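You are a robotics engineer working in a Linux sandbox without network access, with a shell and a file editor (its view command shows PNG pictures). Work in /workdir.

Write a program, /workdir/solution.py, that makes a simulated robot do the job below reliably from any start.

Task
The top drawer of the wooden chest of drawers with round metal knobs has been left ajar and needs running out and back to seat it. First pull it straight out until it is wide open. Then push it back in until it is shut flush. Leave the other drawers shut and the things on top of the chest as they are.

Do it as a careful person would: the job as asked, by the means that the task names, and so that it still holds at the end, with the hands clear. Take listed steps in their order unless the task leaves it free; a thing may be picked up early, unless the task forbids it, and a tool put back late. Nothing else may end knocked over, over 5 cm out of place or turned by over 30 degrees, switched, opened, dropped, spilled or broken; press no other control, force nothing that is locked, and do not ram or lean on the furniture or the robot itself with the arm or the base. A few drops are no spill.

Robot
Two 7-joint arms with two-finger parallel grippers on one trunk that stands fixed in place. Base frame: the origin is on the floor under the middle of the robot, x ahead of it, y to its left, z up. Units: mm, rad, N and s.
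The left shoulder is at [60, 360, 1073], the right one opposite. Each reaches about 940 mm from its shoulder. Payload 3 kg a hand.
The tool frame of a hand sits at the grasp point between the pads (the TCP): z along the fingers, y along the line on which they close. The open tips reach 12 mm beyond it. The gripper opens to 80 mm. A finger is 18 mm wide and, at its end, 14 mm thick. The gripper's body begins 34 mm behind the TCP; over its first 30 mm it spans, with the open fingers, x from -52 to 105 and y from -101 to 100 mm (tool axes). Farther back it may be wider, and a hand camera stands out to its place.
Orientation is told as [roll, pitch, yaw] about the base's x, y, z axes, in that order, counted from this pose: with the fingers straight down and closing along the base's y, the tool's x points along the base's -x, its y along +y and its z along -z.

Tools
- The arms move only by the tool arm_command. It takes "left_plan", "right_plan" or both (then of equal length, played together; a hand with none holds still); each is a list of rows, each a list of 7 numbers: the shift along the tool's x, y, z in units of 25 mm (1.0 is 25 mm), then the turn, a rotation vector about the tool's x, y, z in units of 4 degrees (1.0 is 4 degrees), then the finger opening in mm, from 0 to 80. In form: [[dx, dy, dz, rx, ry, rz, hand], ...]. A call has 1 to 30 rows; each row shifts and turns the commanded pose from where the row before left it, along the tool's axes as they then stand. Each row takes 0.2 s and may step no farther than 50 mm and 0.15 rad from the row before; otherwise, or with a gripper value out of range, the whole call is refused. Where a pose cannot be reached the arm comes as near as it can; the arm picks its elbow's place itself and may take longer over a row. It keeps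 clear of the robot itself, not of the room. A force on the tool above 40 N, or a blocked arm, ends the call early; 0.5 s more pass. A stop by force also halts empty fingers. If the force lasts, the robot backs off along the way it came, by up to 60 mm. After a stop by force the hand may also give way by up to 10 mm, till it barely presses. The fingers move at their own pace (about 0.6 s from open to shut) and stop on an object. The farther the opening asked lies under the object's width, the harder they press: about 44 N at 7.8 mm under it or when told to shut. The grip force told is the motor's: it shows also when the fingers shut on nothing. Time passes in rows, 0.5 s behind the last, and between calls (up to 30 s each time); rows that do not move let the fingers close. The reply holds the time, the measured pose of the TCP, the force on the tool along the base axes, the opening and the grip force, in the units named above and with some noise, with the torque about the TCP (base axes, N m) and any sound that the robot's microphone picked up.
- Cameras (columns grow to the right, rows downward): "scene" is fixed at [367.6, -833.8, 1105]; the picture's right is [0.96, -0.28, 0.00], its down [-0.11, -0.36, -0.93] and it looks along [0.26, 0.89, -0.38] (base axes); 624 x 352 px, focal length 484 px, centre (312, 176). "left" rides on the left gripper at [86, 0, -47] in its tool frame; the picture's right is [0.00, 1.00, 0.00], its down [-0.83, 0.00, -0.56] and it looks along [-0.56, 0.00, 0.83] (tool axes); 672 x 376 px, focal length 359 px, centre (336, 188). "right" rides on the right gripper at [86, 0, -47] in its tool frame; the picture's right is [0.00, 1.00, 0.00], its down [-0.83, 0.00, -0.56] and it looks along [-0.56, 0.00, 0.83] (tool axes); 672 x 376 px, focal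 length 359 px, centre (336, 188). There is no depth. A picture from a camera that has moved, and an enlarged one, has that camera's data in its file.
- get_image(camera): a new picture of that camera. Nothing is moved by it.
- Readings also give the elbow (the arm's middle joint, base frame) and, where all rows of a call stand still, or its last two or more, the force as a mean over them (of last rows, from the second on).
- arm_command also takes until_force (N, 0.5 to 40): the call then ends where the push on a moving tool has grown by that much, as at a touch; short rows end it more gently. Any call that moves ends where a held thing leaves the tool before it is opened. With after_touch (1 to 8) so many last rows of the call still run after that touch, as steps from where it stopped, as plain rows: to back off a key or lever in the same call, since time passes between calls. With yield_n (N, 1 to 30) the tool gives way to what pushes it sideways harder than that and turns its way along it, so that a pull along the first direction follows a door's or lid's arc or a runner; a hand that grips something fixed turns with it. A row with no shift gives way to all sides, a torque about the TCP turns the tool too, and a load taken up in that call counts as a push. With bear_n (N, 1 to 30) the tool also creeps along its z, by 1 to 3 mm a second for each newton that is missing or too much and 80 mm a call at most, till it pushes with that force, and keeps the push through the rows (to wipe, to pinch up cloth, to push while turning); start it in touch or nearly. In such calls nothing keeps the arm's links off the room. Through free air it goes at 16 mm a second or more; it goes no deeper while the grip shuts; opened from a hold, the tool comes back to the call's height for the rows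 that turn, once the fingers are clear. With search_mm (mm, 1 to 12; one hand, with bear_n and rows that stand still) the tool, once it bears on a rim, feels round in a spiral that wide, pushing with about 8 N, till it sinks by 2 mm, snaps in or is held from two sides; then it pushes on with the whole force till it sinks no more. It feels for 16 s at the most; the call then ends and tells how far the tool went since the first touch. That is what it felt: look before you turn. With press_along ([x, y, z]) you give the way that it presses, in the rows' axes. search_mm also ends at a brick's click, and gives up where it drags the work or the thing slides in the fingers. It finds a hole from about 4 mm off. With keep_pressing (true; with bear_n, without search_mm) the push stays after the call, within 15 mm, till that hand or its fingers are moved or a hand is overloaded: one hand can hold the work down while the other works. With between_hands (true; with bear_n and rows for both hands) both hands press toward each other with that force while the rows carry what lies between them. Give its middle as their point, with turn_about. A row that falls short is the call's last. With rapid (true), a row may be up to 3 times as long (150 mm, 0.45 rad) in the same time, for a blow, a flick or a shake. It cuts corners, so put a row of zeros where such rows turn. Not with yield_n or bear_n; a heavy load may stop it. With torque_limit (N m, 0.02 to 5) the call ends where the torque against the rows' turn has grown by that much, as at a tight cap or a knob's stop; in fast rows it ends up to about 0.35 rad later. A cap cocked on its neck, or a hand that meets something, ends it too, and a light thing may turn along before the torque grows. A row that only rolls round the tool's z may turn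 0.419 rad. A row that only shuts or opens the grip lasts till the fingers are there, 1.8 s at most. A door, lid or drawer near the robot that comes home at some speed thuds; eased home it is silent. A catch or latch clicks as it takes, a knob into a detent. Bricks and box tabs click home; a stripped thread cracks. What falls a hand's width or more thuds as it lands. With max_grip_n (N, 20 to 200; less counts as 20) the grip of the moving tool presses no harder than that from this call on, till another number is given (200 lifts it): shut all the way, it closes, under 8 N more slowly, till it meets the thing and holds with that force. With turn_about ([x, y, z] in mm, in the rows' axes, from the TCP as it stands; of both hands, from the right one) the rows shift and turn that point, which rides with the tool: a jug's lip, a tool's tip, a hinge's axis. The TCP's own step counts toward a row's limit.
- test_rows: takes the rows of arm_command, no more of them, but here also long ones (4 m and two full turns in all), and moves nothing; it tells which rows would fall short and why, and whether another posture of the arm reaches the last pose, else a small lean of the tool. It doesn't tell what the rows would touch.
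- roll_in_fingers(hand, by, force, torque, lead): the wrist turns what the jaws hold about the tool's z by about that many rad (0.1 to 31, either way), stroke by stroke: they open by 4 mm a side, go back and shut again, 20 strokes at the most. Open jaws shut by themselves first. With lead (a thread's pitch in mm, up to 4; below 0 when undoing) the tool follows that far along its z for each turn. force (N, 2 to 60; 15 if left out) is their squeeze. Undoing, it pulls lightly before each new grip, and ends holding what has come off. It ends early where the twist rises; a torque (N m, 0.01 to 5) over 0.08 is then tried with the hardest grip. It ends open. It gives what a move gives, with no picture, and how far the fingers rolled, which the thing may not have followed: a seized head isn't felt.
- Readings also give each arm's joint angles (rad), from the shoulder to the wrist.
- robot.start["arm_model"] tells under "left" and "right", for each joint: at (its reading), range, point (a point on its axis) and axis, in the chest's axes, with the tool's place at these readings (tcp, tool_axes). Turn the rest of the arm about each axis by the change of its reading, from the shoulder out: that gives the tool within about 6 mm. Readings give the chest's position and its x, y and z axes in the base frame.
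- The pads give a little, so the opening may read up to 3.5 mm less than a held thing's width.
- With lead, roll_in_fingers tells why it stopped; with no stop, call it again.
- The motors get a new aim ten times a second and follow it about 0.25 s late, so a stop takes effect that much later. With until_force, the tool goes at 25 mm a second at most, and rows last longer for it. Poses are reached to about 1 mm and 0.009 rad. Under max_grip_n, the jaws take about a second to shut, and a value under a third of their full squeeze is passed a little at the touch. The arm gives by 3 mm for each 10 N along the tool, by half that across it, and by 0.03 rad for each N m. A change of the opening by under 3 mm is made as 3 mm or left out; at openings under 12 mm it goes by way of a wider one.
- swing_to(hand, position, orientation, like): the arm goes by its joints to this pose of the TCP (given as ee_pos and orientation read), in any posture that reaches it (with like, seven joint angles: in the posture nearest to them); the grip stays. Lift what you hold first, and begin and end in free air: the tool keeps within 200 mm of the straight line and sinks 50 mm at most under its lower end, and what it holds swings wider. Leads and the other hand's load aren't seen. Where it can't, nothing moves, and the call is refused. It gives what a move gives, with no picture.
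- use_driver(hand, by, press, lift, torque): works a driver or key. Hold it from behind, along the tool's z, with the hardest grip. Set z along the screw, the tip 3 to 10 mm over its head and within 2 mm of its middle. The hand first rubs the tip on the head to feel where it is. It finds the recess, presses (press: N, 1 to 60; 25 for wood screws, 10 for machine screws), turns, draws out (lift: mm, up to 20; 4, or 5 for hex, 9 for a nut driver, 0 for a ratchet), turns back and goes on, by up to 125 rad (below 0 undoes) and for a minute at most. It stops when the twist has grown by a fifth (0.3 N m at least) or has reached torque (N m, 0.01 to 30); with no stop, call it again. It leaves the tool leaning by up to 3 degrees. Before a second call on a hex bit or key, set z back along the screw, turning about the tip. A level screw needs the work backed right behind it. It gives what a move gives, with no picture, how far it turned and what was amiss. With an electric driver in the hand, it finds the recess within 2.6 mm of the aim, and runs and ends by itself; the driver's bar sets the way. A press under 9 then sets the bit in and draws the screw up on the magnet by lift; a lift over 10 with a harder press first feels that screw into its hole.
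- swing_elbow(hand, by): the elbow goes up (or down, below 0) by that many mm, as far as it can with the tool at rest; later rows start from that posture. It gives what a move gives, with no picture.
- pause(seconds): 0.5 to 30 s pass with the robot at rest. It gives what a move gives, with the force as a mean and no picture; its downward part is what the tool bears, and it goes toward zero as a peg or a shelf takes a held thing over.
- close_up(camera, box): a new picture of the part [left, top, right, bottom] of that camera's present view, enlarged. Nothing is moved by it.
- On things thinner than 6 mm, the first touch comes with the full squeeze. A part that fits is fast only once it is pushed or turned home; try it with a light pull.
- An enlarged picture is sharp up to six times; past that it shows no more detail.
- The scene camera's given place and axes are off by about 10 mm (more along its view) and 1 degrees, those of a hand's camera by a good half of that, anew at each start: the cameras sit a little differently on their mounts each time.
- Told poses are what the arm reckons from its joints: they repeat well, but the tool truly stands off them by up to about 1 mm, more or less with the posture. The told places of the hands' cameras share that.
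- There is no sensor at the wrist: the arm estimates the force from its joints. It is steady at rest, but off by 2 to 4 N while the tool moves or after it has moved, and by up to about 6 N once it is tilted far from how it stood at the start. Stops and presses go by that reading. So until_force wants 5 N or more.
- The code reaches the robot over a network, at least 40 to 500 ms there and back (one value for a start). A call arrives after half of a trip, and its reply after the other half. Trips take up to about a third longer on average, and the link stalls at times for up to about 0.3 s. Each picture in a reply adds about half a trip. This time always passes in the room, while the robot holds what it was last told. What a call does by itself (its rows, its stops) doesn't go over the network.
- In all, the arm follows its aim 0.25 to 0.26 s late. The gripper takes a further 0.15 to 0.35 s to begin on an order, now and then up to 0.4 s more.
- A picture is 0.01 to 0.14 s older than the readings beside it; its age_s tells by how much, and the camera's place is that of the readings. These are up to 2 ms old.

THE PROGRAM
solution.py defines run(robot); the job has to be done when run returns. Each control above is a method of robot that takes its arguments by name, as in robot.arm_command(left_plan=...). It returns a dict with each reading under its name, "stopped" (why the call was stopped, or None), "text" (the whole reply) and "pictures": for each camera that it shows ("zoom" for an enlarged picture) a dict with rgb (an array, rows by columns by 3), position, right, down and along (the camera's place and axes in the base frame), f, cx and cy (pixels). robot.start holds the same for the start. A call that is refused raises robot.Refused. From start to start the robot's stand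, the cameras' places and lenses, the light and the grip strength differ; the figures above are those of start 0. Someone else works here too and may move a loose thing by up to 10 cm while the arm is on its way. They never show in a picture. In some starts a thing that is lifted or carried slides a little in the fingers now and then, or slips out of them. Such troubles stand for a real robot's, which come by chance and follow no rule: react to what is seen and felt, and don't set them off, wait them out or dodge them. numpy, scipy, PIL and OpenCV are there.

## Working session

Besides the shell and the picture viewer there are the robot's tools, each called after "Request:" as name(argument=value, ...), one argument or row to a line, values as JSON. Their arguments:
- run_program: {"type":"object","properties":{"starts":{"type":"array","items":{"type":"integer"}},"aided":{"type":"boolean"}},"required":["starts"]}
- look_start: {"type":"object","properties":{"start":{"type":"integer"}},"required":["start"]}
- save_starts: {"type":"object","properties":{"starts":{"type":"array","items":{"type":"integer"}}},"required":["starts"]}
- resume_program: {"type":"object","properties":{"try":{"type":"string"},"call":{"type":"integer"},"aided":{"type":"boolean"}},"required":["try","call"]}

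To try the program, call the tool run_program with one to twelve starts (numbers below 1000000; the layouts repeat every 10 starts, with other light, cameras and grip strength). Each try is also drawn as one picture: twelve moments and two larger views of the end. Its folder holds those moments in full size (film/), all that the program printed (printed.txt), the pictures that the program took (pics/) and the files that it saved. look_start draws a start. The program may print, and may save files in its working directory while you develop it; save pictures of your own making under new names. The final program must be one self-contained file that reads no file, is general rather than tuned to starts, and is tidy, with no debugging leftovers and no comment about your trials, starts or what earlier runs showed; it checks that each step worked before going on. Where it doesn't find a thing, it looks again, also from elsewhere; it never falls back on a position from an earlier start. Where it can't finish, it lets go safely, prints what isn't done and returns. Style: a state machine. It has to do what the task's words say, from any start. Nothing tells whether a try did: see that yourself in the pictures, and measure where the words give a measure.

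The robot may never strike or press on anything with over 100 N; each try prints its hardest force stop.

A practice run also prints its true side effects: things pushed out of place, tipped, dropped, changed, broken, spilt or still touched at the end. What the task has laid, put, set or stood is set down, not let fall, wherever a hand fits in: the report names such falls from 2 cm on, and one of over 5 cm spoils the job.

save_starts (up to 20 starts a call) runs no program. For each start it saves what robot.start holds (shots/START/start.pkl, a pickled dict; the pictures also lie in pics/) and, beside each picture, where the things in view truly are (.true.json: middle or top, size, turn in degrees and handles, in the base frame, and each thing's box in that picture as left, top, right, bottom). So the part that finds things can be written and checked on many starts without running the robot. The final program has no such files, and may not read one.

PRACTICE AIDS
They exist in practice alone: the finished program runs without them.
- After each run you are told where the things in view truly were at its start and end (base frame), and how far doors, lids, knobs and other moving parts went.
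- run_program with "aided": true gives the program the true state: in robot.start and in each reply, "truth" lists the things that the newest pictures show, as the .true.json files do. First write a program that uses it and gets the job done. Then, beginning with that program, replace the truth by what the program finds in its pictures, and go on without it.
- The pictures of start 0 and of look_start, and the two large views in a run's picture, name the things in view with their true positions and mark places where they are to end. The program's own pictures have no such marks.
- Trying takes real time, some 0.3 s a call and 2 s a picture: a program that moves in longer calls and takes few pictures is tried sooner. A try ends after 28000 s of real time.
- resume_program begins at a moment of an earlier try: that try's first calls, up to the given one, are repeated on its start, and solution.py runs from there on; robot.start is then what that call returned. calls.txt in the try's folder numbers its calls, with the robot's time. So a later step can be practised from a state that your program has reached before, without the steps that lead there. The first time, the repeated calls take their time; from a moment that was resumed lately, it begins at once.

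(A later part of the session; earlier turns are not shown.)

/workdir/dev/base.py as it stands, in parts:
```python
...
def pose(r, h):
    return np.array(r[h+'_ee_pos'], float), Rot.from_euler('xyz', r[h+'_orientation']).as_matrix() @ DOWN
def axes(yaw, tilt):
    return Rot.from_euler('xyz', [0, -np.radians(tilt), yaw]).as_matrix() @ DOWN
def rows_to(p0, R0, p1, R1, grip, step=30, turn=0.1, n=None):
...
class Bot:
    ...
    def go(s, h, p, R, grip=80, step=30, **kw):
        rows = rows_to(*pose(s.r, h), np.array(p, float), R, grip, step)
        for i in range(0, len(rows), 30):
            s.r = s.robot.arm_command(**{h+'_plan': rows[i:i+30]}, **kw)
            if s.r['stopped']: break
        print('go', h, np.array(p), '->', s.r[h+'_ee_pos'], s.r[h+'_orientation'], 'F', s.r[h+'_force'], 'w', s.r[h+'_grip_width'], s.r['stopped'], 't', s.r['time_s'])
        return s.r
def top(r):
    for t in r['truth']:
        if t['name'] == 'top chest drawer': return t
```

View /tmp/a.png

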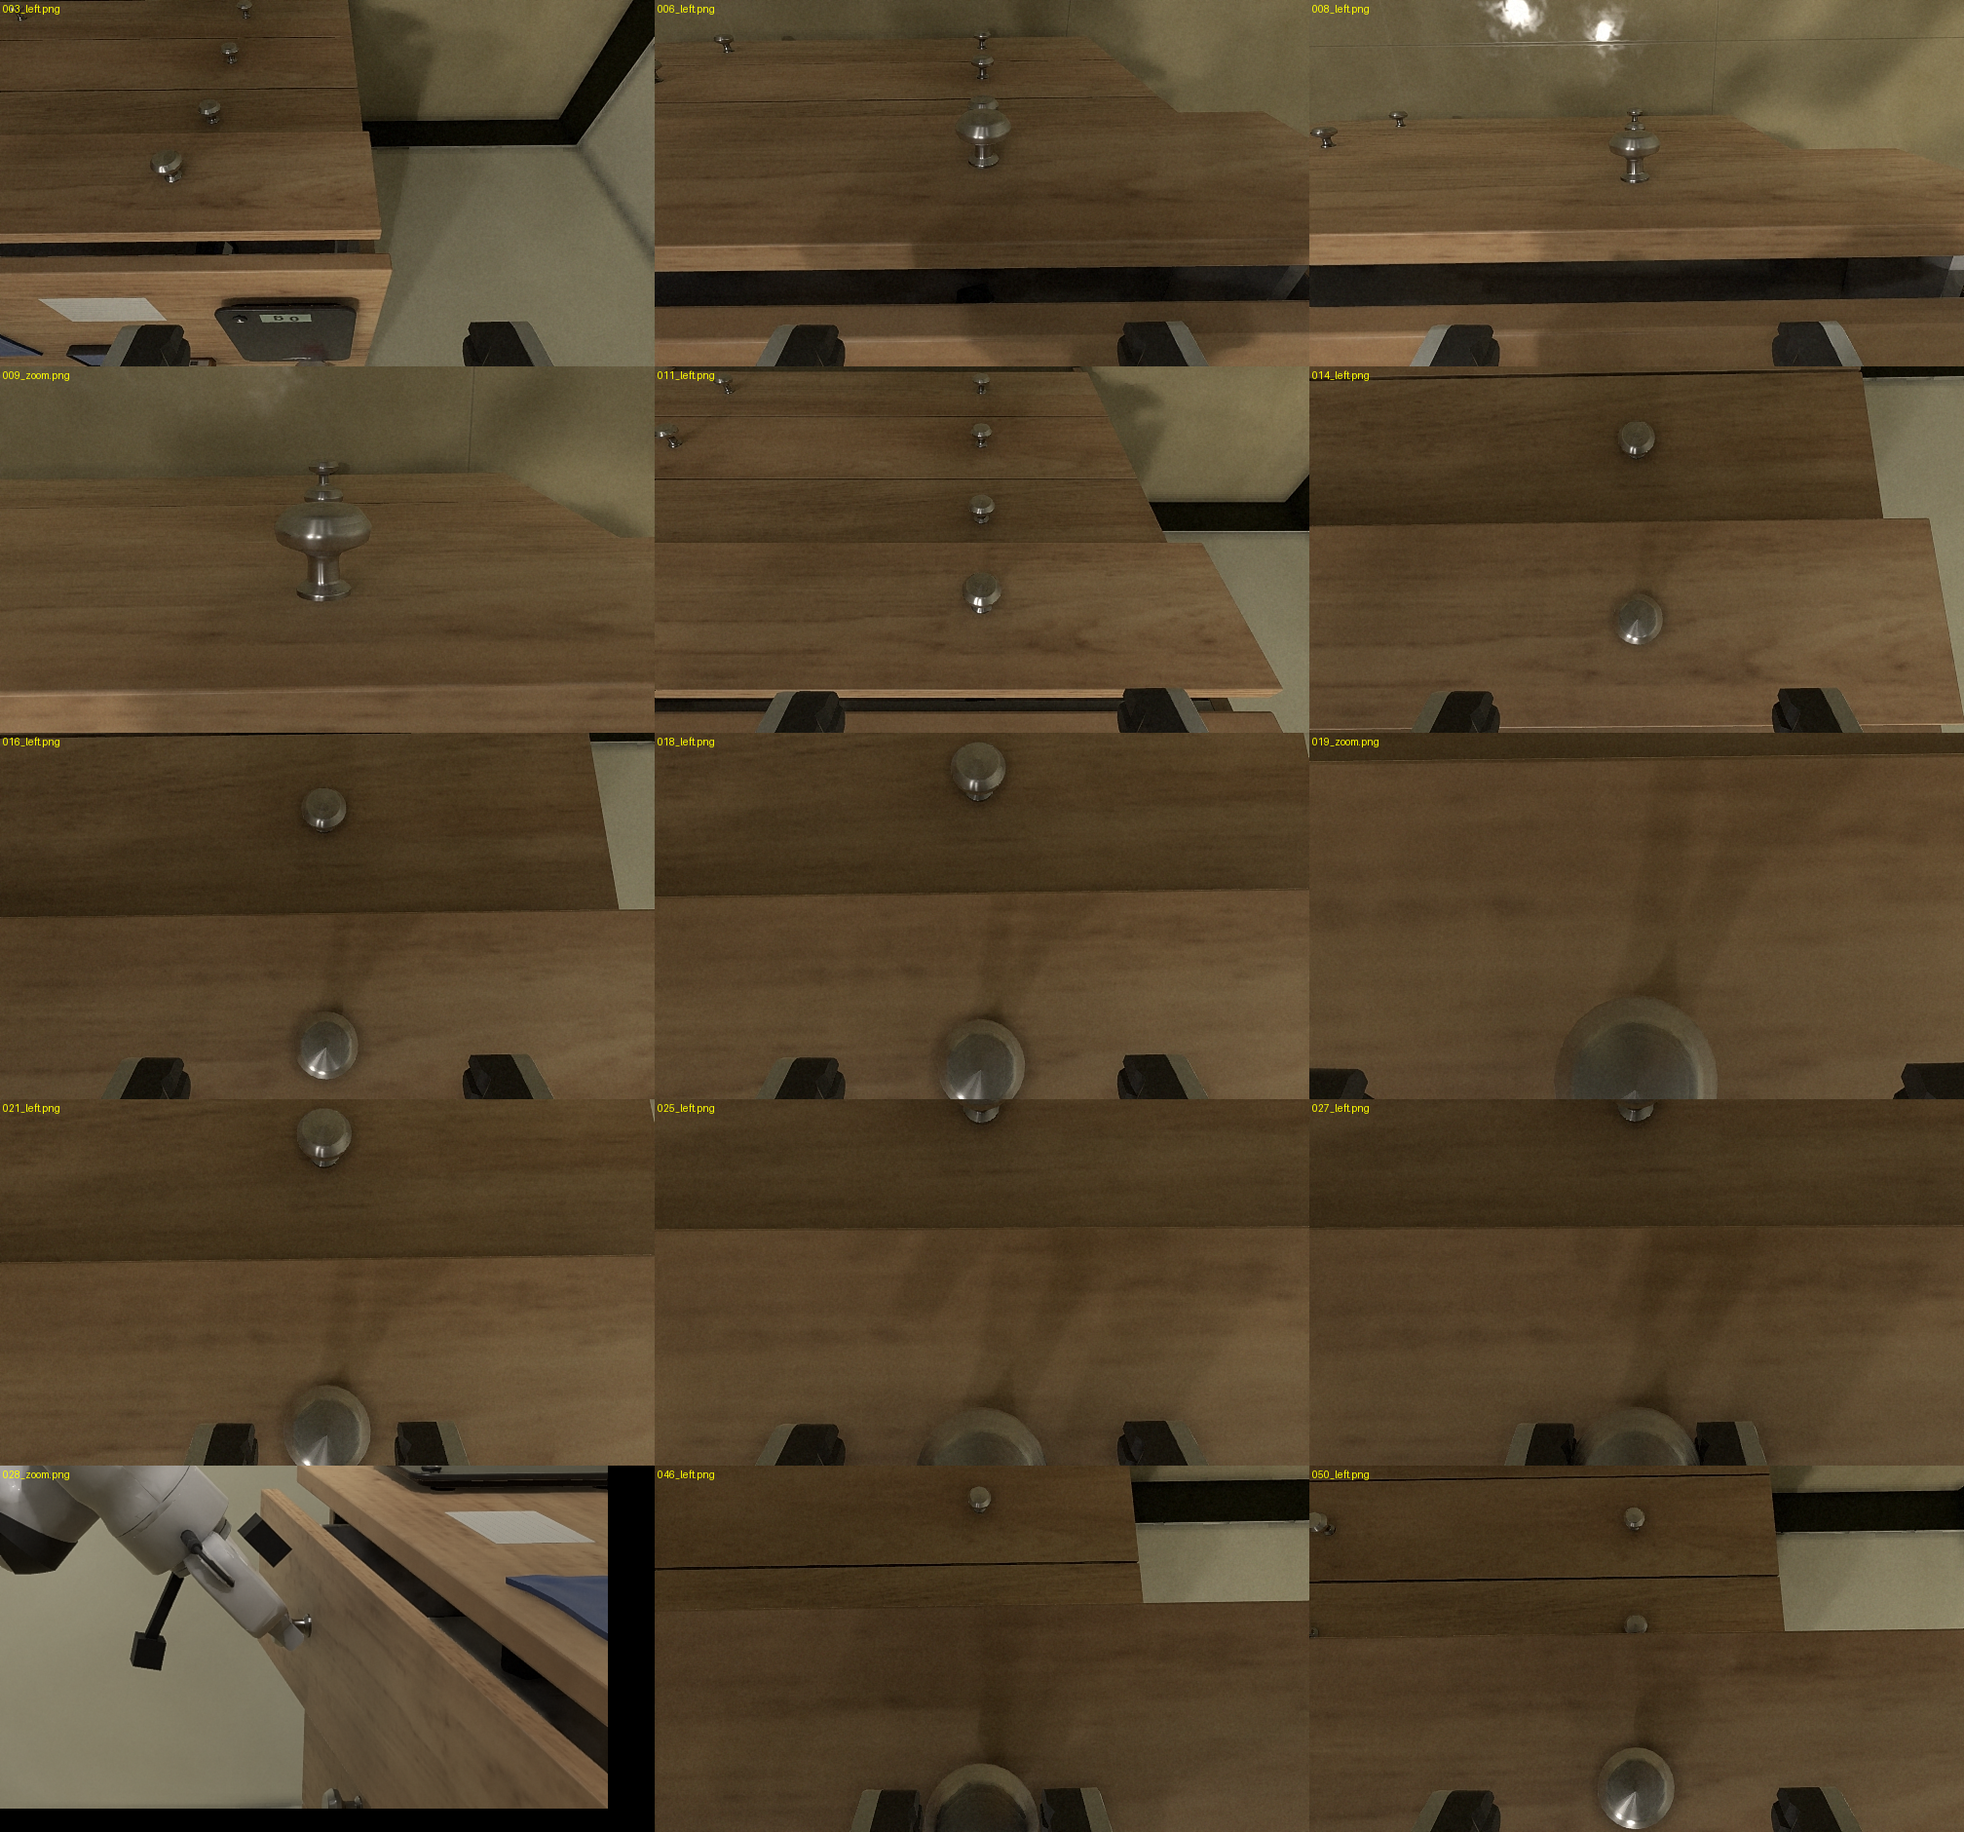

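```bash
cd /workdir; cat runs/004_start1/calls.txt | tail -25; cat dev/base.py > solution.py; cat >> solution.py <<'EOF'
def run(robot):
    b = Bot(robot)
    h='left'; ax=np.array([-1.,0,0]); R=axes(0,45)
    def show():
        print('   now', top(b.r)['now'], b.r['left_gripper_force'], b.r['left_ft_torque'], b.r['left_joint angles'], [l for l in b.r['text'].split('\n') if 'sound' in l or 'hear' in l])
    show()
    for i in range(12):
        p,Rn = pose(b.r,h)
        b.go(h, p-ax*3, R, grip=0, step=1.5); show()
    robot.get_image(camera=h)
    for i in range(3):
        p,Rn = pose(b.r,h)
        b.go(h, p-ax*50, R, grip=0, step=5, until_force=30); show()
EOF
```

```text
19 15.8 s get_image
20 17.2 s arm_command
21 19.8 s arm_command
22 19.9 s get_image
23 21.8 s arm_command
24 21.9 s get_image
25 22.0 s close_up
26 23.7 s arm_command
27 25.3 s arm_command
28 26.9 s arm_command
29 28.5 s arm_command
30 30.1 s arm_command
31 31.7 s arm_command
32 33.3 s arm_command
33 34.9 s arm_command
34 36.4 s arm_command
35 38.0 s arm_command
36 39.6 s arm_command
37 41.2 s arm_command
38 43.0 s arm_command
39 43.1 s get_image
40 44.1 s arm_command
41 45.5 s arm_command
42 46.7 s arm_command
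43 46.8 s get_image
```

Request:
resume_program(
  try="runs/004_start1",
  call=38,
  aided=true,
)

```text
start 1: the program ran to its end; ended at 63 s after 16 calls; force stops 1, the hardest at 40 N; side effects: chest drawer4 is still touched; picture: runs/005_start1/film.png
truly, at the start (base frame, mm): top chest drawer middle [817.0, -200.0, 679.0], slid to 50.0 (shut 0.0, open 343.0); index card middle [808.0, -50.0, 800.0], turned -90.0 degrees; kitchen scale middle [878.0, 180.0, 809.0], turned -90.0 degrees; microfibre cloth middle [865.0, -367.0, 803.0], its own corners [[732.0, -240.0, 803.0], [737.0, -490.0, 803.0], [989.0, -488.0, 803.0], [985.0, -239.0, 804.0]], 100% lying open; tape measure middle [877.0, 50.0, 686.0], turned 20.0 degrees
truly, at the end (base frame, mm): top chest drawer middle [703.0, -200.0, 679.0], slid to 163.6 (shut 0.0, open 343.0); tape measure middle [763.0, 50.0, 686.0], turned 20.0 degrees; index card middle [808.0, -50.0, 800.0], turned -90.0 degrees; kitchen scale middle [878.0, 180.0, 809.0], turned -90.0 degrees; microfibre cloth middle [865.0, -367.0, 803.0], its own corners [[732.0, -240.0, 803.0], [737.0, -490.0, 803.0], [989.0, -488.0, 803.0], [985.0, -239.0, 804.0]], 100% lying open
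truly, parts that move: top chest drawer slides from 0 (shut) to 343 (open) mm: 50 at the start, 50 to 343 on the way, 163.6 at the end; dial turns from 0 (shut) to 355 (open) degrees: 0 at the start, 0 to 0 on the way, 0 at the end; second chest drawer slides from 0 (shut) to 343 (open) mm: 0 at the start, 0 to 0 on the way, 0 at the end
 [343.   53.2 698.1] -> [342.5, 53.0, 698.2] [0.002, -0.784, -0.004] F [-17.1, 1.4, -0.5] w 34.2 None t 47.0
   now 337.1 20.2 [-0.07, -0.17, 0.11] [2.161, 1.225, -0.778, 2.628, 0.112, -0.407, 1.665] []
go left [345.5  53.  698.2] -> [345.6, 53.2, 697.9] [0.002, -0.784, -0.005] F [-15.3, 3.4, 0.7] w 34.2 None t 48.0
   now 333.8 20.8 [-0.17, 0.03, 0.05] [2.149, 1.229, -0.78, 2.625, 0.108, -0.412, 1.662] []
go left [348.6  53.2 697.9] -> [348.7, 52.9, 698.1] [-0.004, -0.787, 0.004] F [-17.8, 3.9, -2.8] w 34.2 None t 49.0
   now 330.9 20.8 [-0.21, -0.3, -0.02] [2.152, 1.241, -0.796, 2.621, 0.065, -0.412, 1.707] []
go left [351.7  52.9 698.1] -> [351.7, 53.1, 698.1] [-0.004, -0.787, 0.004] F [-14.6, 5.0, -1.1] w 34.2 None t 50.0
   now 328.1 20.6 [-0.29, 0.07, -0.09] [2.143, 1.243, -0.798, 2.618, 0.063, -0.417, 1.702] []
go left [354.7  53.1 698.1] -> [355.4, 53.3, 698.0] [-0.004, -0.784, 0.007] F [-14.2, 4.7, -3.1] w 34.2 None t 51.0
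   now 324.4 21.0 [-0.42, -0.09, -0.04] [2.128, 1.241, -0.799, 2.611, 0.056, -0.417, 1.696] []
go left [358.4  53.3 698. ] -> [358.5, 53.2, 697.9] [-0.002, -0.784, 0.002] F [-14.4, 5.0, 0.2] w 34.2 None t 52.0
   now 321.2 21.1 [-0.43, 0.16, 0.01] [2.119, 1.244, -0.801, 2.608, 0.052, -0.424, 1.691] []
go left [361.5  53.2 697.9] -> [361.6, 53.2, 698.1] [-0.002, -0.784, 0.002] F [-17.0, 4.6, -0.6] w 34.2 None t 53.0
   now 318.3 20.6 [-0.5, -0.06, -0.05] [2.11, 1.246, -0.803, 2.602, 0.051, -0.428, 1.686] []
go left [364.6  53.2 698.1] -> [364.7, 53.0, 698.0] [-0.002, -0.784, 0.002] F [-18.1, 4.9, -1.9] w 34.2 None t 54.0
   now 315.2 21.3 [-0.52, -0.2, -0.02] [2.1, 1.248, -0.805, 2.597, 0.047, -0.431, 1.682] []
go left [367.7  53.  698. ] -> [367.8, 53.0, 698.1] [-0.002, -0.784, 0.002] F [-16.7, 3.0, -1.2] w 34.2 None t 55.0
   now 312.1 21.5 [-0.38, -0.02, 0.19] [2.091, 1.251, -0.808, 2.594, 0.044, -0.435, 1.679] []
go left [417.8  53.  698.1] -> [417.2, 53.1, 698.2] [0.009, -0.787, -0.009] F [-16.1, 4.5, -0.4] w 34.2 None t 57.7
   now 263.0 20.9 [-0.58, 0.1, -0.04] [1.944, 1.278, -0.834, 2.508, -0.005, -0.466, 1.614] []
go left [467.2  53.1 698.2] -> [466.2, 53.0, 697.9] [0.005, -0.789, -0.003] F [-16.2, 4.4, -2.5] w 34.2 None t 60.4
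   now 213.9 21.0 [-0.3, 0.0, -0.12] [1.799, 1.293, -0.853, 2.409, -0.049, -0.48, 1.559] []
go left [516.2  53.  697.9] -> [516.6, 53.0, 697.9] [0.0, -0.782, -0.002] F [-12.7, 3.5, 1.5] w 34.2 None t 63.1
   now 163.6 21.1 [-0.28, 0.29, -0.13] [1.656, 1.307, -0.88, 2.292, -0.147, -0.48, 1.553] []
```

```bash
cd /workdir; head -12 runs/005_start1/printed.txt | cut -c1-220
```

```text
   now 343.0 21.0 [-0.03, 0.08, 0.12] [2.187, 1.227, -0.775, 2.637, 0.122, -0.391, 1.679] []
go left [339.6  53.1 697.9] -> [336.6, 53.1, 697.9] [0.005, -0.788, -0.003] F [-7.3, 2.0, 0.3] w 34.2 None t 44.0
   now 343.0 21.2 [-0.29, 0.1, -0.03] [2.187, 1.227, -0.775, 2.637, 0.122, -0.391, 1.677] []
go left [339.6  53.1 697.9] -> [336.7, 53.1, 697.9] [0.003, -0.786, -0.003] F [-14.2, 2.5, 0.6] w 34.2 None t 45.0
   now 342.9 21.2 [-0.01, 0.13, 0.05] [2.18, 1.222, -0.775, 2.637, 0.117, -0.398, 1.674] []
go left [339.7  53.1 697.9] -> [340.0, 53.2, 698.1] [0.002, -0.784, -0.004] F [-16.3, 3.6, -0.7] w 34.2 None t 46.0
   now 339.5 20.6 [-0.15, -0.12, 0.01] [2.168, 1.225, -0.777, 2.632, 0.113, -0.403, 1.669] []
go left [343.   53.2 698.1] -> [342.5, 53.0, 698.2] [0.002, -0.784, -0.004] F [-17.1, 1.4, -0.5] w 34.2 None t 47.0
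   now 337.1 20.2 [-0.07, -0.17, 0.11] [2.161, 1.225, -0.778, 2.628, 0.112, -0.407, 1.665] []
go left [345.5  53.  698.2] -> [345.6, 53.2, 697.9] [0.002, -0.784, -0.005] F [-15.3, 3.4, 0.7] w 34.2 None t 48.0
   now 333.8 20.8 [-0.17, 0.03, 0.05] [2.149, 1.229, -0.78, 2.625, 0.108, -0.412, 1.662] []
go left [348.6  53.2 697.9] -> [348.7, 52.9, 698.1] [-0.004, -0.787, 0.004] F [-17.8, 3.9, -2.8] w 34.2 None t 49.0
```

```bash
cd /workdir; cat > dev/cov.py <<'EOF'
import numpy as np
from scipy.spatial.transform import Rotation as Rot
from scipy.optimize import least_squares
DOWN=np.diag([-1.,1,-1])
CR=np.array([[0,1,0],[-.827,0,-.563],[-.563,0,.827]]).T; CP=np.array([86,0,-47.])
def tool(yaw,tilt,roll): return Rot.from_euler('xyz',[0,-tilt,yaw],degrees=True).as_matrix()@DOWN@Rot.from_euler('z',roll,degrees=True).as_matrix()
def view(yaw,tilt,roll,kt):
    R=tool(yaw,tilt,roll); return -R@np.array(kt,float),R
def sim(views,second=True,N=200):
    rng=np.random.default_rng(0); E=[]
    K=np.array([[0,0,0],[50,0,-164.]])[:2 if second else 1]
    for _ in range(N):
        t=rng.normal(0,5,3); w=rng.normal(0,.008,3)
        obs=[]
        for p,R in views:
            pe=p+rng.normal(0,.4,3); Re=Rot.from_rotvec(rng.normal(0,.001,3)).as_matrix()@R
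            Rc=Re@CR; pc=pe+Re@CP+Rc@t; Rc=Rc@Rot.from_rotvec(w).as_matrix()
            for i,k in enumerate(K):
                q=Rc.T@(k+rng.normal(0,.4,3)-pc); uv=359*q[:2]/q[2]
                if abs(uv[0])<310 and -165<uv[1]<165: obs.append((i,p+R@CP,R@CR,uv,q[2]*(1+rng.normal(0,.015))/17))
        def res(x):
            r=[x[:3]/5,x[3:6]/.008]; Rw=Rot.from_rotvec(x[3:6]).as_matrix()
            for i,pc,Rc,uv,s in obs:
                q=Rw.T@(Rc.T@(x[7+3*i:10+3*i]-pc)-x[:3]); r.append((q[:2]-uv/359*q[2])/.6); r.append([(q[2]/x[6]/s-1)/.015])
            return np.concatenate(r)
        x=least_squares(res,np.r_[np.zeros(6),17,K.ravel()]).x
        E.append(x[7:10])
    return np.std(E,0).round(2),len(obs)
A=[view(0,15,0,(0,0,130)),view(25,35,0,(0,0,130)),view(-25,35,0,(0,0,130)),view(0,45,0,(-70,0,70)),view(0,45,0,(-35,0,50))]
B=[view(0,15,0,(0,0,130)),view(0,45,45,(0,0,130)),view(0,45,-45,(0,0,130)),view(0,45,0,(-70,0,70)),view(0,45,0,(-35,0,50))]
C=[view(0,10,0,(0,0,150)),view(20,35,-40,(0,0,130)),view(-20,35,40,(0,0,130)),view(0,45,0,(-70,0,90)),view(0,45,0,(-35,0,50))]
D=[view(0,10,0,(0,0,150)),view(20,35,40,(0,0,130)),view(-20,35,-40,(0,0,130)),view(0,45,0,(-70,0,90)),view(0,45,0,(-35,0,50))]
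E=[view(0,10,0,(0,0,150)),view(0,25,45,(0,0,150)),view(0,25,-45,(0,0,150)),view(0,45,-45,(0,0,130)),view(0,45,45,(0,0,130)),view(0,45,0,(-70,0,90)),view(0,45,0,(-35,0,50))]
for n,v in zip('ABCDE',(A,B,C,D,E)): print(n,sim(v,N=100),sim(v,False,N=100))
EOF
python3 dev/cov.py
cat dev/base.py > solution.py; cat >> solution.py <<'EOF'
def tool(yaw,tilt,roll=0): return axes(yaw,tilt)@Rot.from_euler('z',roll,degrees=True).as_matrix()
def both(b, pl, Rl, pr, Rr):
    n = 1
    for h,p,R in (('left',pl,Rl),('right',pr,Rr)):
        n = max(n, len(rows_to(*pose(b.r,h), np.array(p,float), R, 80)))
    z=[[0,0,0,0,0,0,80]]
    b.r = b.robot.arm_command(left_plan=rows_to(*pose(b.r,'left'),np.array(pl,float),Rl,80,n=n)+z, right_plan=rows_to(*pose(b.r,'right'),np.array(pr,float),Rr,80,n=n)+z)
    print('both', b.r['left_ee_pos'], b.r['right_ee_pos'], b.r['stopped'])
def run(robot):
    b = Bot(robot)
    d = top(robot.start)
    ax = np.array(d['axis']); ax/=np.linalg.norm(ax)
    yaw = np.arctan2(-ax[1], -ax[0])
    for (x,y,z,t) in ((470,230,960,15),(450,450,950,15)):
        both(b,[x,y,z],tool(0,t),[x,-y,z],tool(0,t))
        robot.get_image(camera='left'); robot.get_image(camera='right')
    cands=[]
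    for hh in ['left','right']:
      for kk in d['handles']:
        for tilt in (40,45,50):
            kk=np.array(kk); R = axes(yaw, tilt); p0,R0 = pose(b.r, hh)
            R1=tool(yaw,10); p1=kk-R1@[0,0,150]+ax*40
            rows = rows_to(p0,R0,p1,R1,80,n=2)+rows_to(p1,R1,kk+ax*100,R,80,n=2)+rows_to(kk+ax*100,R,kk-ax*70,R,80,n=2)+rows_to(kk-ax*70,R,kk+ax*410,R,80,n=24)
            t = robot.test_rows(**{hh+'_plan':rows})
            print('TEST',hh,kk,tilt,t['text'][:250])
            w=kk+ax*150-R@[0,0,207]+R@[88,0,0]-np.array([60,360 if hh=='left' else -360,1073])
            if tilt==45: cands.append((abs(np.linalg.norm(w)-500),hh,kk))
    _,h,k=min(cands,key=lambda c:c[0]); print('CHOSEN',h,k)
    for dy,tilt,roll,kt in ((0,10,0,(-30,0,150)),(20,35,40,(0,0,130)),(20,35,-40,(0,0,130)),(-20,35,40,(0,0,130)),(-20,35,-40,(0,0,130)),(0,45,0,(-70,0,90)),(0,45,0,(-35,0,50))):
        R=tool(yaw+np.radians(dy),tilt,roll)
        b.go(h,k-R@np.array(kt),R); robot.pause(seconds=.5); robot.get_image(camera=h)
    R=tool(yaw,45)
    b.go(h,k+ax*40,R); b.go(h,k-ax*2,R,until_force=8)
    b.r = robot.arm_command(**{h+'_plan':[[0,0,0,0,0,0,0]]})
    def show(tag):
        print(tag,'now',top(b.r)['now'],'slip',round(float((pose(b.r,h)[0]-k)@ax-top(b.r)['now']+50),1),'grip',b.r[h+'_gripper_force'],'q',b.r[h+'_joint angles'],[l for l in b.r['text'].split('\n') if not l.startswith(('left','right','chest','time'))])
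    show('GRIP')
    bad=Rot.from_euler('z',2,degrees=True).apply(ax)
    def slide(v,step,**kw):
        p,Rn=pose(b.r,h); b.go(h,p+v,Rn,grip=0,step=step,**kw); show('   ')
    slide(bad*20,1.5,yield_n=6)
    for i in range(6):
        slide(bad*89,3,yield_n=6,until_force=8)
        if b.r['stopped']: break
    for i in range(3): slide(ax*2,1)
    slide(-bad*30,1.5,yield_n=6)
    for i in range(6):
        slide(-bad*89,3,yield_n=6,until_force=8)
        if b.r['stopped']: break
    for i in range(3): slide(-ax*2,1)
    b.r = robot.arm_command(**{h+'_plan':[[0,0,0,0,0,0,80]]}); show('OPEN')
    k=k-ax*50
    for dy,tilt,roll,kt in ((0,45,0,(-70,0,90)),(0,10,0,(-60,0,170))):
        R=tool(yaw+np.radians(dy),tilt,roll)
        b.go(h,k-R@np.array(kt),R); robot.pause(seconds=.5); robot.get_image(camera=h)
EOF
```

```text
A (array([0.96, 1.79, 2.6 ]), 8) (array([0.92, 1.6 , 2.91]), 5)
B (array([0.87, 0.68, 1.21]), 8) (array([1.07, 0.58, 1.26]), 5)
C (array([0.71, 0.56, 1.49]), 8) (array([0.74, 0.52, 1.62]), 5)
D (array([1.44, 0.86, 1.12]), 8) (array([1.73, 0.87, 1.3 ]), 5)
E (array([0.69, 0.42, 0.99]), 11) (array([0.66, 0.48, 1.09]), 7)
```

Request:
run_program(
  starts=[0,2,4,7],
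  aided=true,
)

```text
start 0: the program ran to its end; ended at 83 s after 61 calls; force stops 0; side effects: none; picture: runs/006_start0/film.png
truly, at the start (base frame, mm): top chest drawer middle [867.0, -300.0, 679.0], slid to 50.0 (shut 0.0, open 343.0); kitchen scale middle [928.0, 80.0, 809.0], turned -90.0 degrees; microfibre cloth middle [915.0, -467.0, 803.0], its own corners [[782.0, -340.0, 803.0], [787.0, -590.0, 803.0], [1039.0, -588.0, 803.0], [1035.0, -339.0, 804.0]], 100% lying open; index card middle [858.0, -150.0, 800.0], turned -90.0 degrees; tape measure middle [927.0, -50.0, 686.0], turned 20.0 degrees
truly, at the end (base frame, mm): top chest drawer middle [803.0, -300.0, 679.0], slid to 113.5 (shut 0.0, open 343.0); kitchen scale tare button middle [842.0, 25.0, 819.0], slid to -0.0 (shut 0.0, open 2.0); index card middle [858.0, -150.0, 800.0], turned -90.0 degrees; tape measure middle [861.0, -50.0, 686.0], turned 20.0 degrees; kitchen scale middle [928.0, 80.0, 809.0], turned -90.0 degrees; ink pad middle [1068.0, -220.0, 808.0], turned -90.0 degrees; rubber stamp middle [1088.0, -100.0, 839.0], turned -90.0 degrees
truly, parts that move: top chest drawer slides from 0 (shut) to 343 (open) mm: 50 at the start, 50 to 306.9 on the way, 113.5 at the end; kitchen scale tare button slides from 0 (shut) to 2 (open) mm: -0 at the start, -0 to -0 on the way, -0 at the end; second chest drawer slides from 0 (shut) to 343 (open) mm: 0 at the start, 0 to 0 on the way, 0 at the end
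pose is now the measured one']
go right [437.3 -46.9 699.1] -> [439.4, -46.9, 699.1] [-0.028, -0.799, 0.012] F [5.4, 0.6, -0.2] w 34.3 None t 62.2
    now 306.8 slip -0.2 grip 44.4 q [1.768, 1.176, -0.661, 2.424, 0.457, -0.457, 1.072] ['stops so far: 1']
go right [437.4 -46.9 699.1] -> [439.3, -46.9, 699.1] [-0.026, -0.801, 0.013] F [9.1, 3.0, -1.0] w 34.2 None t 63.2
    now 306.9 slip -0.2 grip 43.8 q [1.782, 1.187, -0.679, 2.429, 0.415, -0.456, 1.121] ['stops so far: 1']
go right [437.3 -46.9 699.1] -> [439.2, -46.9, 699.2] [-0.028, -0.801, 0.014] F [12.0, 1.4, -0.1] w 34.3 None t 64.1
    now 306.9 slip -0.1 grip 43.8 q [1.785, 1.187, -0.681, 2.429, 0.419, -0.454, 1.121] ['stops so far: 1']
go right [469.18 -45.85 699.2 ] -> [459.2, -47.0, 698.9] [-0.035, -0.801, 0.022] F [-15.3, -6.7, 4.2] w 34.2 None t 68.7
    now 287.3 slip -0.5 grip 43.6 q [1.728, 1.194, -0.688, 2.391, 0.386, -0.456, 1.096] ['stops so far: 1']
go right [548.15 -43.89 698.9 ] -> [499.5, -47.1, 698.8] [-0.038, -0.808, 0.021] F [8.7, 1.8, 0.4] w 34.2 stopped in row 15 (right hand): the force on the tool changed by as much as was asked; the commanded pose now lies on the row's line, as far along as the tool got t 72.1
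    now 247.2 slip -0.7 grip 44.2 q [1.628, 1.213, -0.703, 2.307, 0.346, -0.45, 1.061] ['stops so far: 1', "stopped in row 15 (right hand): the force on the tool changed by as much as was asked; the commanded pose now lies on the row's line, as far along as the tool got"]
go right [501.5 -47.1 698.8] -> [499.4, -47.1, 698.8] [-0.037, -0.808, 0.023] F [3.3, 0.2, 0.3] w 34.2 None t 73.1
    now 247.3 slip -0.7 grip 44.5 q [1.627, 1.213, -0.702, 2.307, 0.344, -0.452, 1.061] ['stops so far: 1']
go right [501.4 -47.1 698.8] -> [499.4, -47.1, 698.8] [-0.037, -0.808, 0.023] F [-2.5, -0.5, -0.4] w 34.2 None t 74.2
    now 247.3 slip -0.7 grip 43.8 q [1.625, 1.211, -0.702, 2.307, 0.344, -0.452, 1.059] ['stops so far: 1']
go right [501.4 -47.1 698.8] -> [499.5, -47.1, 698.8] [-0.039, -0.806, 0.024] F [-5.0, -2.1, -0.6] w 34.2 None t 75.3
    now 247.3 slip -0.8 grip 44.6 q [1.623, 1.211, -0.7, 2.307, 0.34, -0.452, 1.058] ['stops so far: 1']
OPEN now 247.3 slip -0.8 grip 0.0 q [1.625, 1.211, -0.7, 2.307, 0.342, -0.454, 1.058] ['stops so far: 1']
go right [632.86 -47.   712.14] -> [631.3, -47.5, 708.7] [-0.012, -0.778, 0.007] F [-10.7, 0.1, -7.9] w 79.6 None t 79.1
go right [657.39 -47.   855.  ] -> [659.6, -48.8, 858.4] [0.006, -0.183, -0.005] F [0.6, 0.3, -0.5] w 79.6 None t 82.3

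start 2: the program ran to its end; ended at 89 s after 59 calls; force stops 0; side effects: none; picture: runs/006_start2/film.png
truly, at the start (base frame, mm): top chest drawer middle [867.0, -350.0, 679.0], slid to 50.0 (shut 0.0, open 343.0); kitchen scale middle [928.0, 30.0, 809.0], turned -90.0 degrees; index card middle [858.0, -200.0, 800.0], turned -90.0 degrees; tape measure middle [927.0, -100.0, 686.0], turned 20.0 degrees
truly, at the end (base frame, mm): top chest drawer middle [885.0, -350.0, 679.0], slid to 31.8 (shut 0.0, open 343.0); index card middle [858.0, -200.0, 800.0], turned -90.0 degrees; kitchen scale middle [928.0, 30.0, 809.0], turned -90.0 degrees; tape measure middle [945.0, -100.0, 686.0], turned 20.0 degrees; ink pad middle [1068.0, -270.0, 808.0], turned -90.0 degrees; rubber stamp middle [1088.0, -150.0, 839.0], turned -90.0 degrees
truly, parts that move: top chest drawer slides from 0 (shut) to 343 (open) mm: 50 at the start, 31.8 to 133.1 on the way, 31.8 at the end; kitchen scale tare button slides from 0 (shut) to 2 (open) mm: -0 at the start, -0 to -0 on the way, -0 at the end; second chest drawer slides from 0 (shut) to 343 (open) mm: 0 at the start, 0 to 0 on the way, 0 at the end
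.082, 0.342, -0.564, 0.63] ["stopped in row 25 (right hand): the force on the tool changed by as much as was asked; the commanded pose now lies on the row's line, as far along as the tool got"]
go right [611.8 -96.6 699. ] -> [613.8, -96.6, 698.9] [0.023, -0.798, -0.009] F [4.9, 2.8, -1.1] w 34.2 None t 61.4
    now 133.1 slip -0.9 grip 36.7 q [1.079, 1.134, -0.49, 2.082, 0.347, -0.564, 0.63] []
go right [611.8 -96.6 698.9] -> [613.6, -96.6, 699.1] [0.023, -0.8, -0.01] F [9.0, -0.2, -1.1] w 34.2 None t 62.6
    now 133.1 slip -0.7 grip 35.5 q [1.08, 1.134, -0.49, 2.082, 0.351, -0.564, 0.63] []
go right [611.6 -96.6 699.1] -> [613.5, -96.6, 699.1] [0.024, -0.799, -0.012] F [11.9, 2.1, -1.1] w 34.2 None t 63.8
    now 133.1 slip -0.6 grip 36.5 q [1.098, 1.141, -0.511, 2.087, 0.326, -0.562, 0.668] []
go right [643.48 -95.55 699.1 ] -> [631.0, -96.8, 699.0] [0.019, -0.794, -0.012] F [-17.8, -2.9, 1.4] w 34.2 None t 68.8
    now 115.7 slip -0.7 grip 35.7 q [1.066, 1.152, -0.515, 2.033, 0.309, -0.525, 0.66] []
go right [719.95 -93.69 699.  ] -> [715.4, -96.8, 698.4] [0.019, -0.798, -0.012] F [4.3, -1.6, -0.2] w 34.2 stopped in row 29 (right hand): the force on the tool changed by as much as was asked; the commanded pose now lies on the row's line, as far along as the tool got t 75.5
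    now 31.9 slip -1.3 grip 35.5 q [0.915, 1.232, -0.517, 1.754, 0.243, -0.382, 0.628] ["stopped in row 29 (right hand): the force on the tool changed by as much as was asked; the commanded pose now lies on the row's line, as far along as the tool got"]
go right [717.4 -96.8 698.4] -> [715.3, -96.8, 698.5] [0.019, -0.798, -0.012] F [-0.3, -3.9, 0.6] w 34.2 None t 76.8
    now 31.9 slip -1.2 grip 36.3 q [0.916, 1.234, -0.517, 1.754, 0.243, -0.382, 0.628] []
go right [717.3 -96.8 698.5] -> [715.4, -96.8, 698.5] [0.019, -0.796, -0.014] F [-8.5, -1.3, 1.3] w 34.2 None t 78.0
    now 31.9 slip -1.3 grip 35.9 q [0.913, 1.232, -0.515, 1.752, 0.239, -0.38, 0.628] []
go right [717.4 -96.8 698.5] -> [715.5, -96.8, 698.4] [0.019, -0.794, -0.014] F [-12.1, -3.7, 3.2] w 34.2 None t 79.2
    now 31.8 slip -1.3 grip 36.2 q [0.911, 1.232, -0.515, 1.752, 0.239, -0.379, 0.628] []
OPEN now 31.8 slip -1.4 grip 0.0 q [0.913, 1.232, -0.515, 1.752, 0.243, -0.38, 0.628] []
go right [632.86 -97.   712.14] -> [637.3, -96.6, 712.9] [-0.002, -0.791, 0.006] F [0.2, 0.0, 0.4] w 80.2 None t 82.6
go right [657.39 -97.   855.  ] -> [657.8, -97.7, 854.7] [0.002, -0.169, -0.009] F [0.4, -0.6, -0.3] w 80.2 None t 86.7

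start 4: the program ran to its end; ended at 119 s after 69 calls; force stops 0; side effects: none; picture: runs/006_start4/film.png
truly, at the start (base frame, mm): top chest drawer middle [896.0, 401.0, 679.0], slid to 50.0 (shut 0.0, open 343.0); kitchen scale middle [670.0, 713.0, 809.0], turned -45.0 degrees; index card middle [783.0, 501.0, 800.0], turned -45.0 degrees
truly, at the end (base frame, mm): top chest drawer middle [896.0, 401.0, 679.0], slid to 50.0 (shut 0.0, open 343.0); index card middle [783.0, 501.0, 800.0], turned -45.0 degrees; kitchen scale middle [670.0, 713.0, 809.0], turned -45.0 degrees; tape measure middle [762.0, 620.0, 686.0], turned 65.0 degrees; ink pad middle [981.0, 599.0, 808.0], turned -45.0 degrees; rubber stamp middle [911.0, 699.0, 839.0], turned -45.0 degrees
truly, parts that move: top chest drawer slides from 0 (shut) to 343 (open) mm: 50 at the start, 50 to 50 on the way, 50 at the end; kitchen scale tare button slides from 0 (shut) to 2 (open) mm: -0 at the start, -0 to -0 on the way, -0 at the end
w 0.0 None t 81.4
    now 50.0 slip 381.6 grip 21.6 q [2.217, 0.696, -0.824, 2.925, 1.119, -0.091, 0.429] []
go left [342.76 215.04 800.1 ] -> [342.2, 215.3, 800.1] [0.286, -0.562, -0.005] F [1.3, 1.1, -0.2] w 0.0 None t 86.5
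    now 50.0 slip 351.8 grip 20.7 q [1.934, 0.613, -0.712, 2.943, 1.009, -0.264, 0.391] []
go left [402.9  280.39 800.1 ] -> [401.3, 280.8, 801.0] [0.286, -0.562, -0.005] F [1.6, 0.3, 0.7] w 0.0 None t 93.4
    now 50.0 slip 263.7 grip 20.7 q [1.401, 0.571, -0.651, 2.958, 0.59, -0.51, 0.386] []
go left [462.   345.89 801.  ] -> [461.1, 346.0, 801.6] [0.286, -0.562, -0.005] F [2.7, 1.3, 1.2] w 0.0 None t 100.3
    now 50.0 slip 175.3 grip 21.2 q [1.038, 0.593, -0.686, 2.875, 0.281, -0.588, 0.323] []
go left [521.8  411.09 801.6 ] -> [460.9, 345.9, 801.7] [0.286, -0.562, -0.005] F [2.5, 1.2, 1.2] w 0.0 None t 101.4
    now 50.0 slip 175.5 grip 21.0 q [1.038, 0.593, -0.686, 2.875, 0.283, -0.588, 0.323] []
go left [521.6  410.99 801.7 ] -> [460.9, 345.9, 801.7] [0.286, -0.562, -0.005] F [2.6, 1.3, 1.1] w 0.0 None t 102.5
    now 50.0 slip 175.5 grip 21.0 q [1.038, 0.593, -0.686, 2.875, 0.283, -0.588, 0.323] []
go left [521.6  410.99 801.7 ] -> [460.9, 345.9, 801.7] [0.286, -0.562, -0.005] F [2.6, 1.3, 1.2] w 0.0 None t 103.6
    now 50.0 slip 175.5 grip 21.2 q [1.038, 0.593, -0.686, 2.875, 0.283, -0.588, 0.323] []
go left [521.6  410.99 801.7 ] -> [460.9, 345.9, 801.7] [0.286, -0.562, -0.005] F [2.5, 1.4, 1.2] w 0.0 None t 104.7
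    now 50.0 slip 175.5 grip 21.1 q [1.038, 0.593, -0.686, 2.875, 0.283, -0.588, 0.323] []
go left [462.31 347.31 801.7 ] -> [463.1, 347.2, 801.8] [0.286, -0.562, -0.005] F [2.1, 1.3, 0.7] w 0.0 None t 106.2
    now 50.0 slip 173.0 grip 20.6 q [1.197, 0.691, -0.897, 2.88, 0.003, -0.572, 0.602] []
go left [464.51 348.61 801.8 ] -> [463.7, 348.6, 801.8] [0.286, -0.562, -0.005] F [2.3, 1.4, 0.2] w 0.0 None t 107.8
    now 50.0 slip 171.6 grip 21.3 q [1.192, 0.693, -0.897, 2.88, 0.0, -0.574, 0.6] []
go left [465.11 350.01 801.8 ] -> [465.9, 349.6, 801.8] [0.286, -0.562, -0.005] F [2.0, 1.2, 0.6] w 0.0 None t 109.3
    now 50.0 slip 169.4 grip 21.2 q [1.185, 0.693, -0.897, 2.873, -0.003, -0.572, 0.597] []
OPEN now 50.0 slip 169.1 grip 0.0 q [1.19, 0.695, -0.901, 2.875, 0.0, -0.567, 0.593] []
go left [551.36 414.36 712.14] -> [467.8, 351.2, 800.7] [0.29, -0.571, 0.009] F [0.8, 1.2, 1.2] w 80.0 None t 112.3
go left [568.7 431.7 855. ] -> [568.6, 431.1, 854.8] [0.002, -0.174, 0.786] F [1.0, -0.5, 0.5] w 80.0 None t 117.0

start 7: the program ran to its end; ended at 102 s after 63 calls; force stops 0; side effects: none; picture: runs/006_start7/film.png
truly, at the start (base frame, mm): top chest drawer middle [817.0, -200.0, 679.0], slid to 50.0 (shut 0.0, open 343.0); kitchen scale middle [878.0, 180.0, 809.0], turned -90.0 degrees
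truly, at the end (base frame, mm): top chest drawer middle [867.0, -200.0, 679.0], slid to 0.0 (shut 0.0, open 343.0); index card middle [808.0, -50.0, 800.0], turned -90.0 degrees; kitchen scale middle [878.0, 180.0, 809.0], turned -90.0 degrees; ink pad middle [1018.0, -120.0, 808.0], turned -90.0 degrees; tumbler middle [838.0, -600.0, 846.0], turned 0.0 degrees; rubber stamp middle [1038.0, 0.0, 839.0], turned -90.0 degrees; microfibre cloth middle [865.0, -367.0, 803.0], its own corners [[732.0, -240.0, 803.0], [737.0, -490.0, 803.0], [989.0, -488.0, 803.0], [985.0, -239.0, 804.0]], 100% lying open
truly, parts that move: top chest drawer slides from 0 (shut) to 343 (open) mm: 50 at the start, 0 to 278 on the way, 0 at the end; kitchen scale tare button slides from 0 (shut) to 2 (open) mm: -0 at the start, -0 to -0 on the way, -0 at the end; second chest drawer slides from 0 (shut) to 343 (open) mm: 0 at the start, 0 to 0 on the way, 0 at the end; dial turns from 0 (shut) to 355 (open) degrees: 0 at the start, 0 to 0 on the way, 0 at the end
] ['stops so far: 1']
go left [417.   53.3 698.7] -> [418.9, 53.3, 698.8] [0.004, -0.794, -0.004] F [10.2, -1.6, -3.0] w 34.2 None t 66.4
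    now 278.0 slip -0.9 grip 35.1 q [1.866, 1.21, -0.726, 2.496, 0.272, -0.478, 1.318] ['stops so far: 1']
go left [448.88  54.35 698.8 ] -> [440.5, 53.2, 698.6] [0.004, -0.787, -0.008] F [-14.9, -2.7, -2.3] w 34.2 None t 71.0
    now 256.9 slip -1.4 grip 35.7 q [1.792, 1.208, -0.733, 2.457, 0.232, -0.49, 1.29] ['stops so far: 1']
go left [529.45  56.31 698.6 ] -> [529.1, 53.2, 698.3] [0.005, -0.782, -0.007] F [-13.5, -9.3, -2.0] w 34.2 None t 77.7
    now 168.6 slip -1.7 grip 34.6 q [1.541, 1.223, -0.754, 2.264, 0.115, -0.471, 1.206] ['stops so far: 1']
go left [618.05  56.31 698.3 ] -> [618.6, 53.0, 698.2] [0.004, -0.787, -0.012] F [-13.6, -6.7, -3.2] w 34.2 None t 84.3
    now 79.4 slip -2.0 grip 35.1 q [1.306, 1.253, -0.744, 2.021, 0.019, -0.41, 1.136] ['stops so far: 1']
go left [707.55  56.11 698.2 ] -> [698.2, 53.0, 698.1] [0.002, -0.785, -0.011] F [0.9, -1.1, -2.8] w 34.2 stopped in row 29 (left hand): the force on the tool changed by as much as was asked; the commanded pose now lies on the row's line, as far along as the tool got t 90.7
    now 0.0 slip -2.2 grip 34.7 q [1.089, 1.286, -0.696, 1.754, -0.056, -0.304, 1.075] ['heard: click', 'stops so far: 1', "stopped in row 29 (left hand): the force on the tool changed by as much as was asked; the commanded pose now lies on the row's line, as far along as the tool got"]
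go left [700.2  53.  698.1] -> [698.2, 53.0, 698.1] [0.003, -0.783, -0.011] F [-8.4, 0.5, -0.8] w 34.2 None t 91.7
    now -0.0 slip -2.2 grip 34.9 q [1.089, 1.286, -0.695, 1.752, -0.054, -0.302, 1.073] ['stops so far: 1']
go left [700.2  53.  698.1] -> [698.3, 53.0, 698.1] [0.003, -0.783, -0.011] F [-12.0, 1.4, -0.4] w 34.2 None t 92.7
    now -0.0 slip -2.3 grip 34.7 q [1.087, 1.285, -0.695, 1.752, -0.056, -0.3, 1.073] ['stops so far: 1']
go left [700.3  53.  698.1] -> [698.3, 53.0, 698.0] [0.003, -0.782, -0.01] F [-15.5, 1.7, 0.3] w 34.2 None t 93.8
    now -0.0 slip -2.3 grip 34.5 q [1.087, 1.285, -0.693, 1.751, -0.056, -0.298, 1.073] ['stops so far: 1']
OPEN now 0.0 slip -2.3 grip 0.0 q [1.087, 1.283, -0.695, 1.752, -0.054, -0.298, 1.072] ['stops so far: 1']
go left [582.86  53.   712.14] -> [588.9, 54.1, 712.2] [0.006, -0.791, -0.005] F [1.0, -0.3, -1.3] w 79.8 None t 97.0
go left [607.39  53.   855.  ] -> [606.9, 52.6, 855.2] [-0.009, -0.172, -0.003] F [-0.9, 0.2, -0.7] w 79.8 None t 100.3
```

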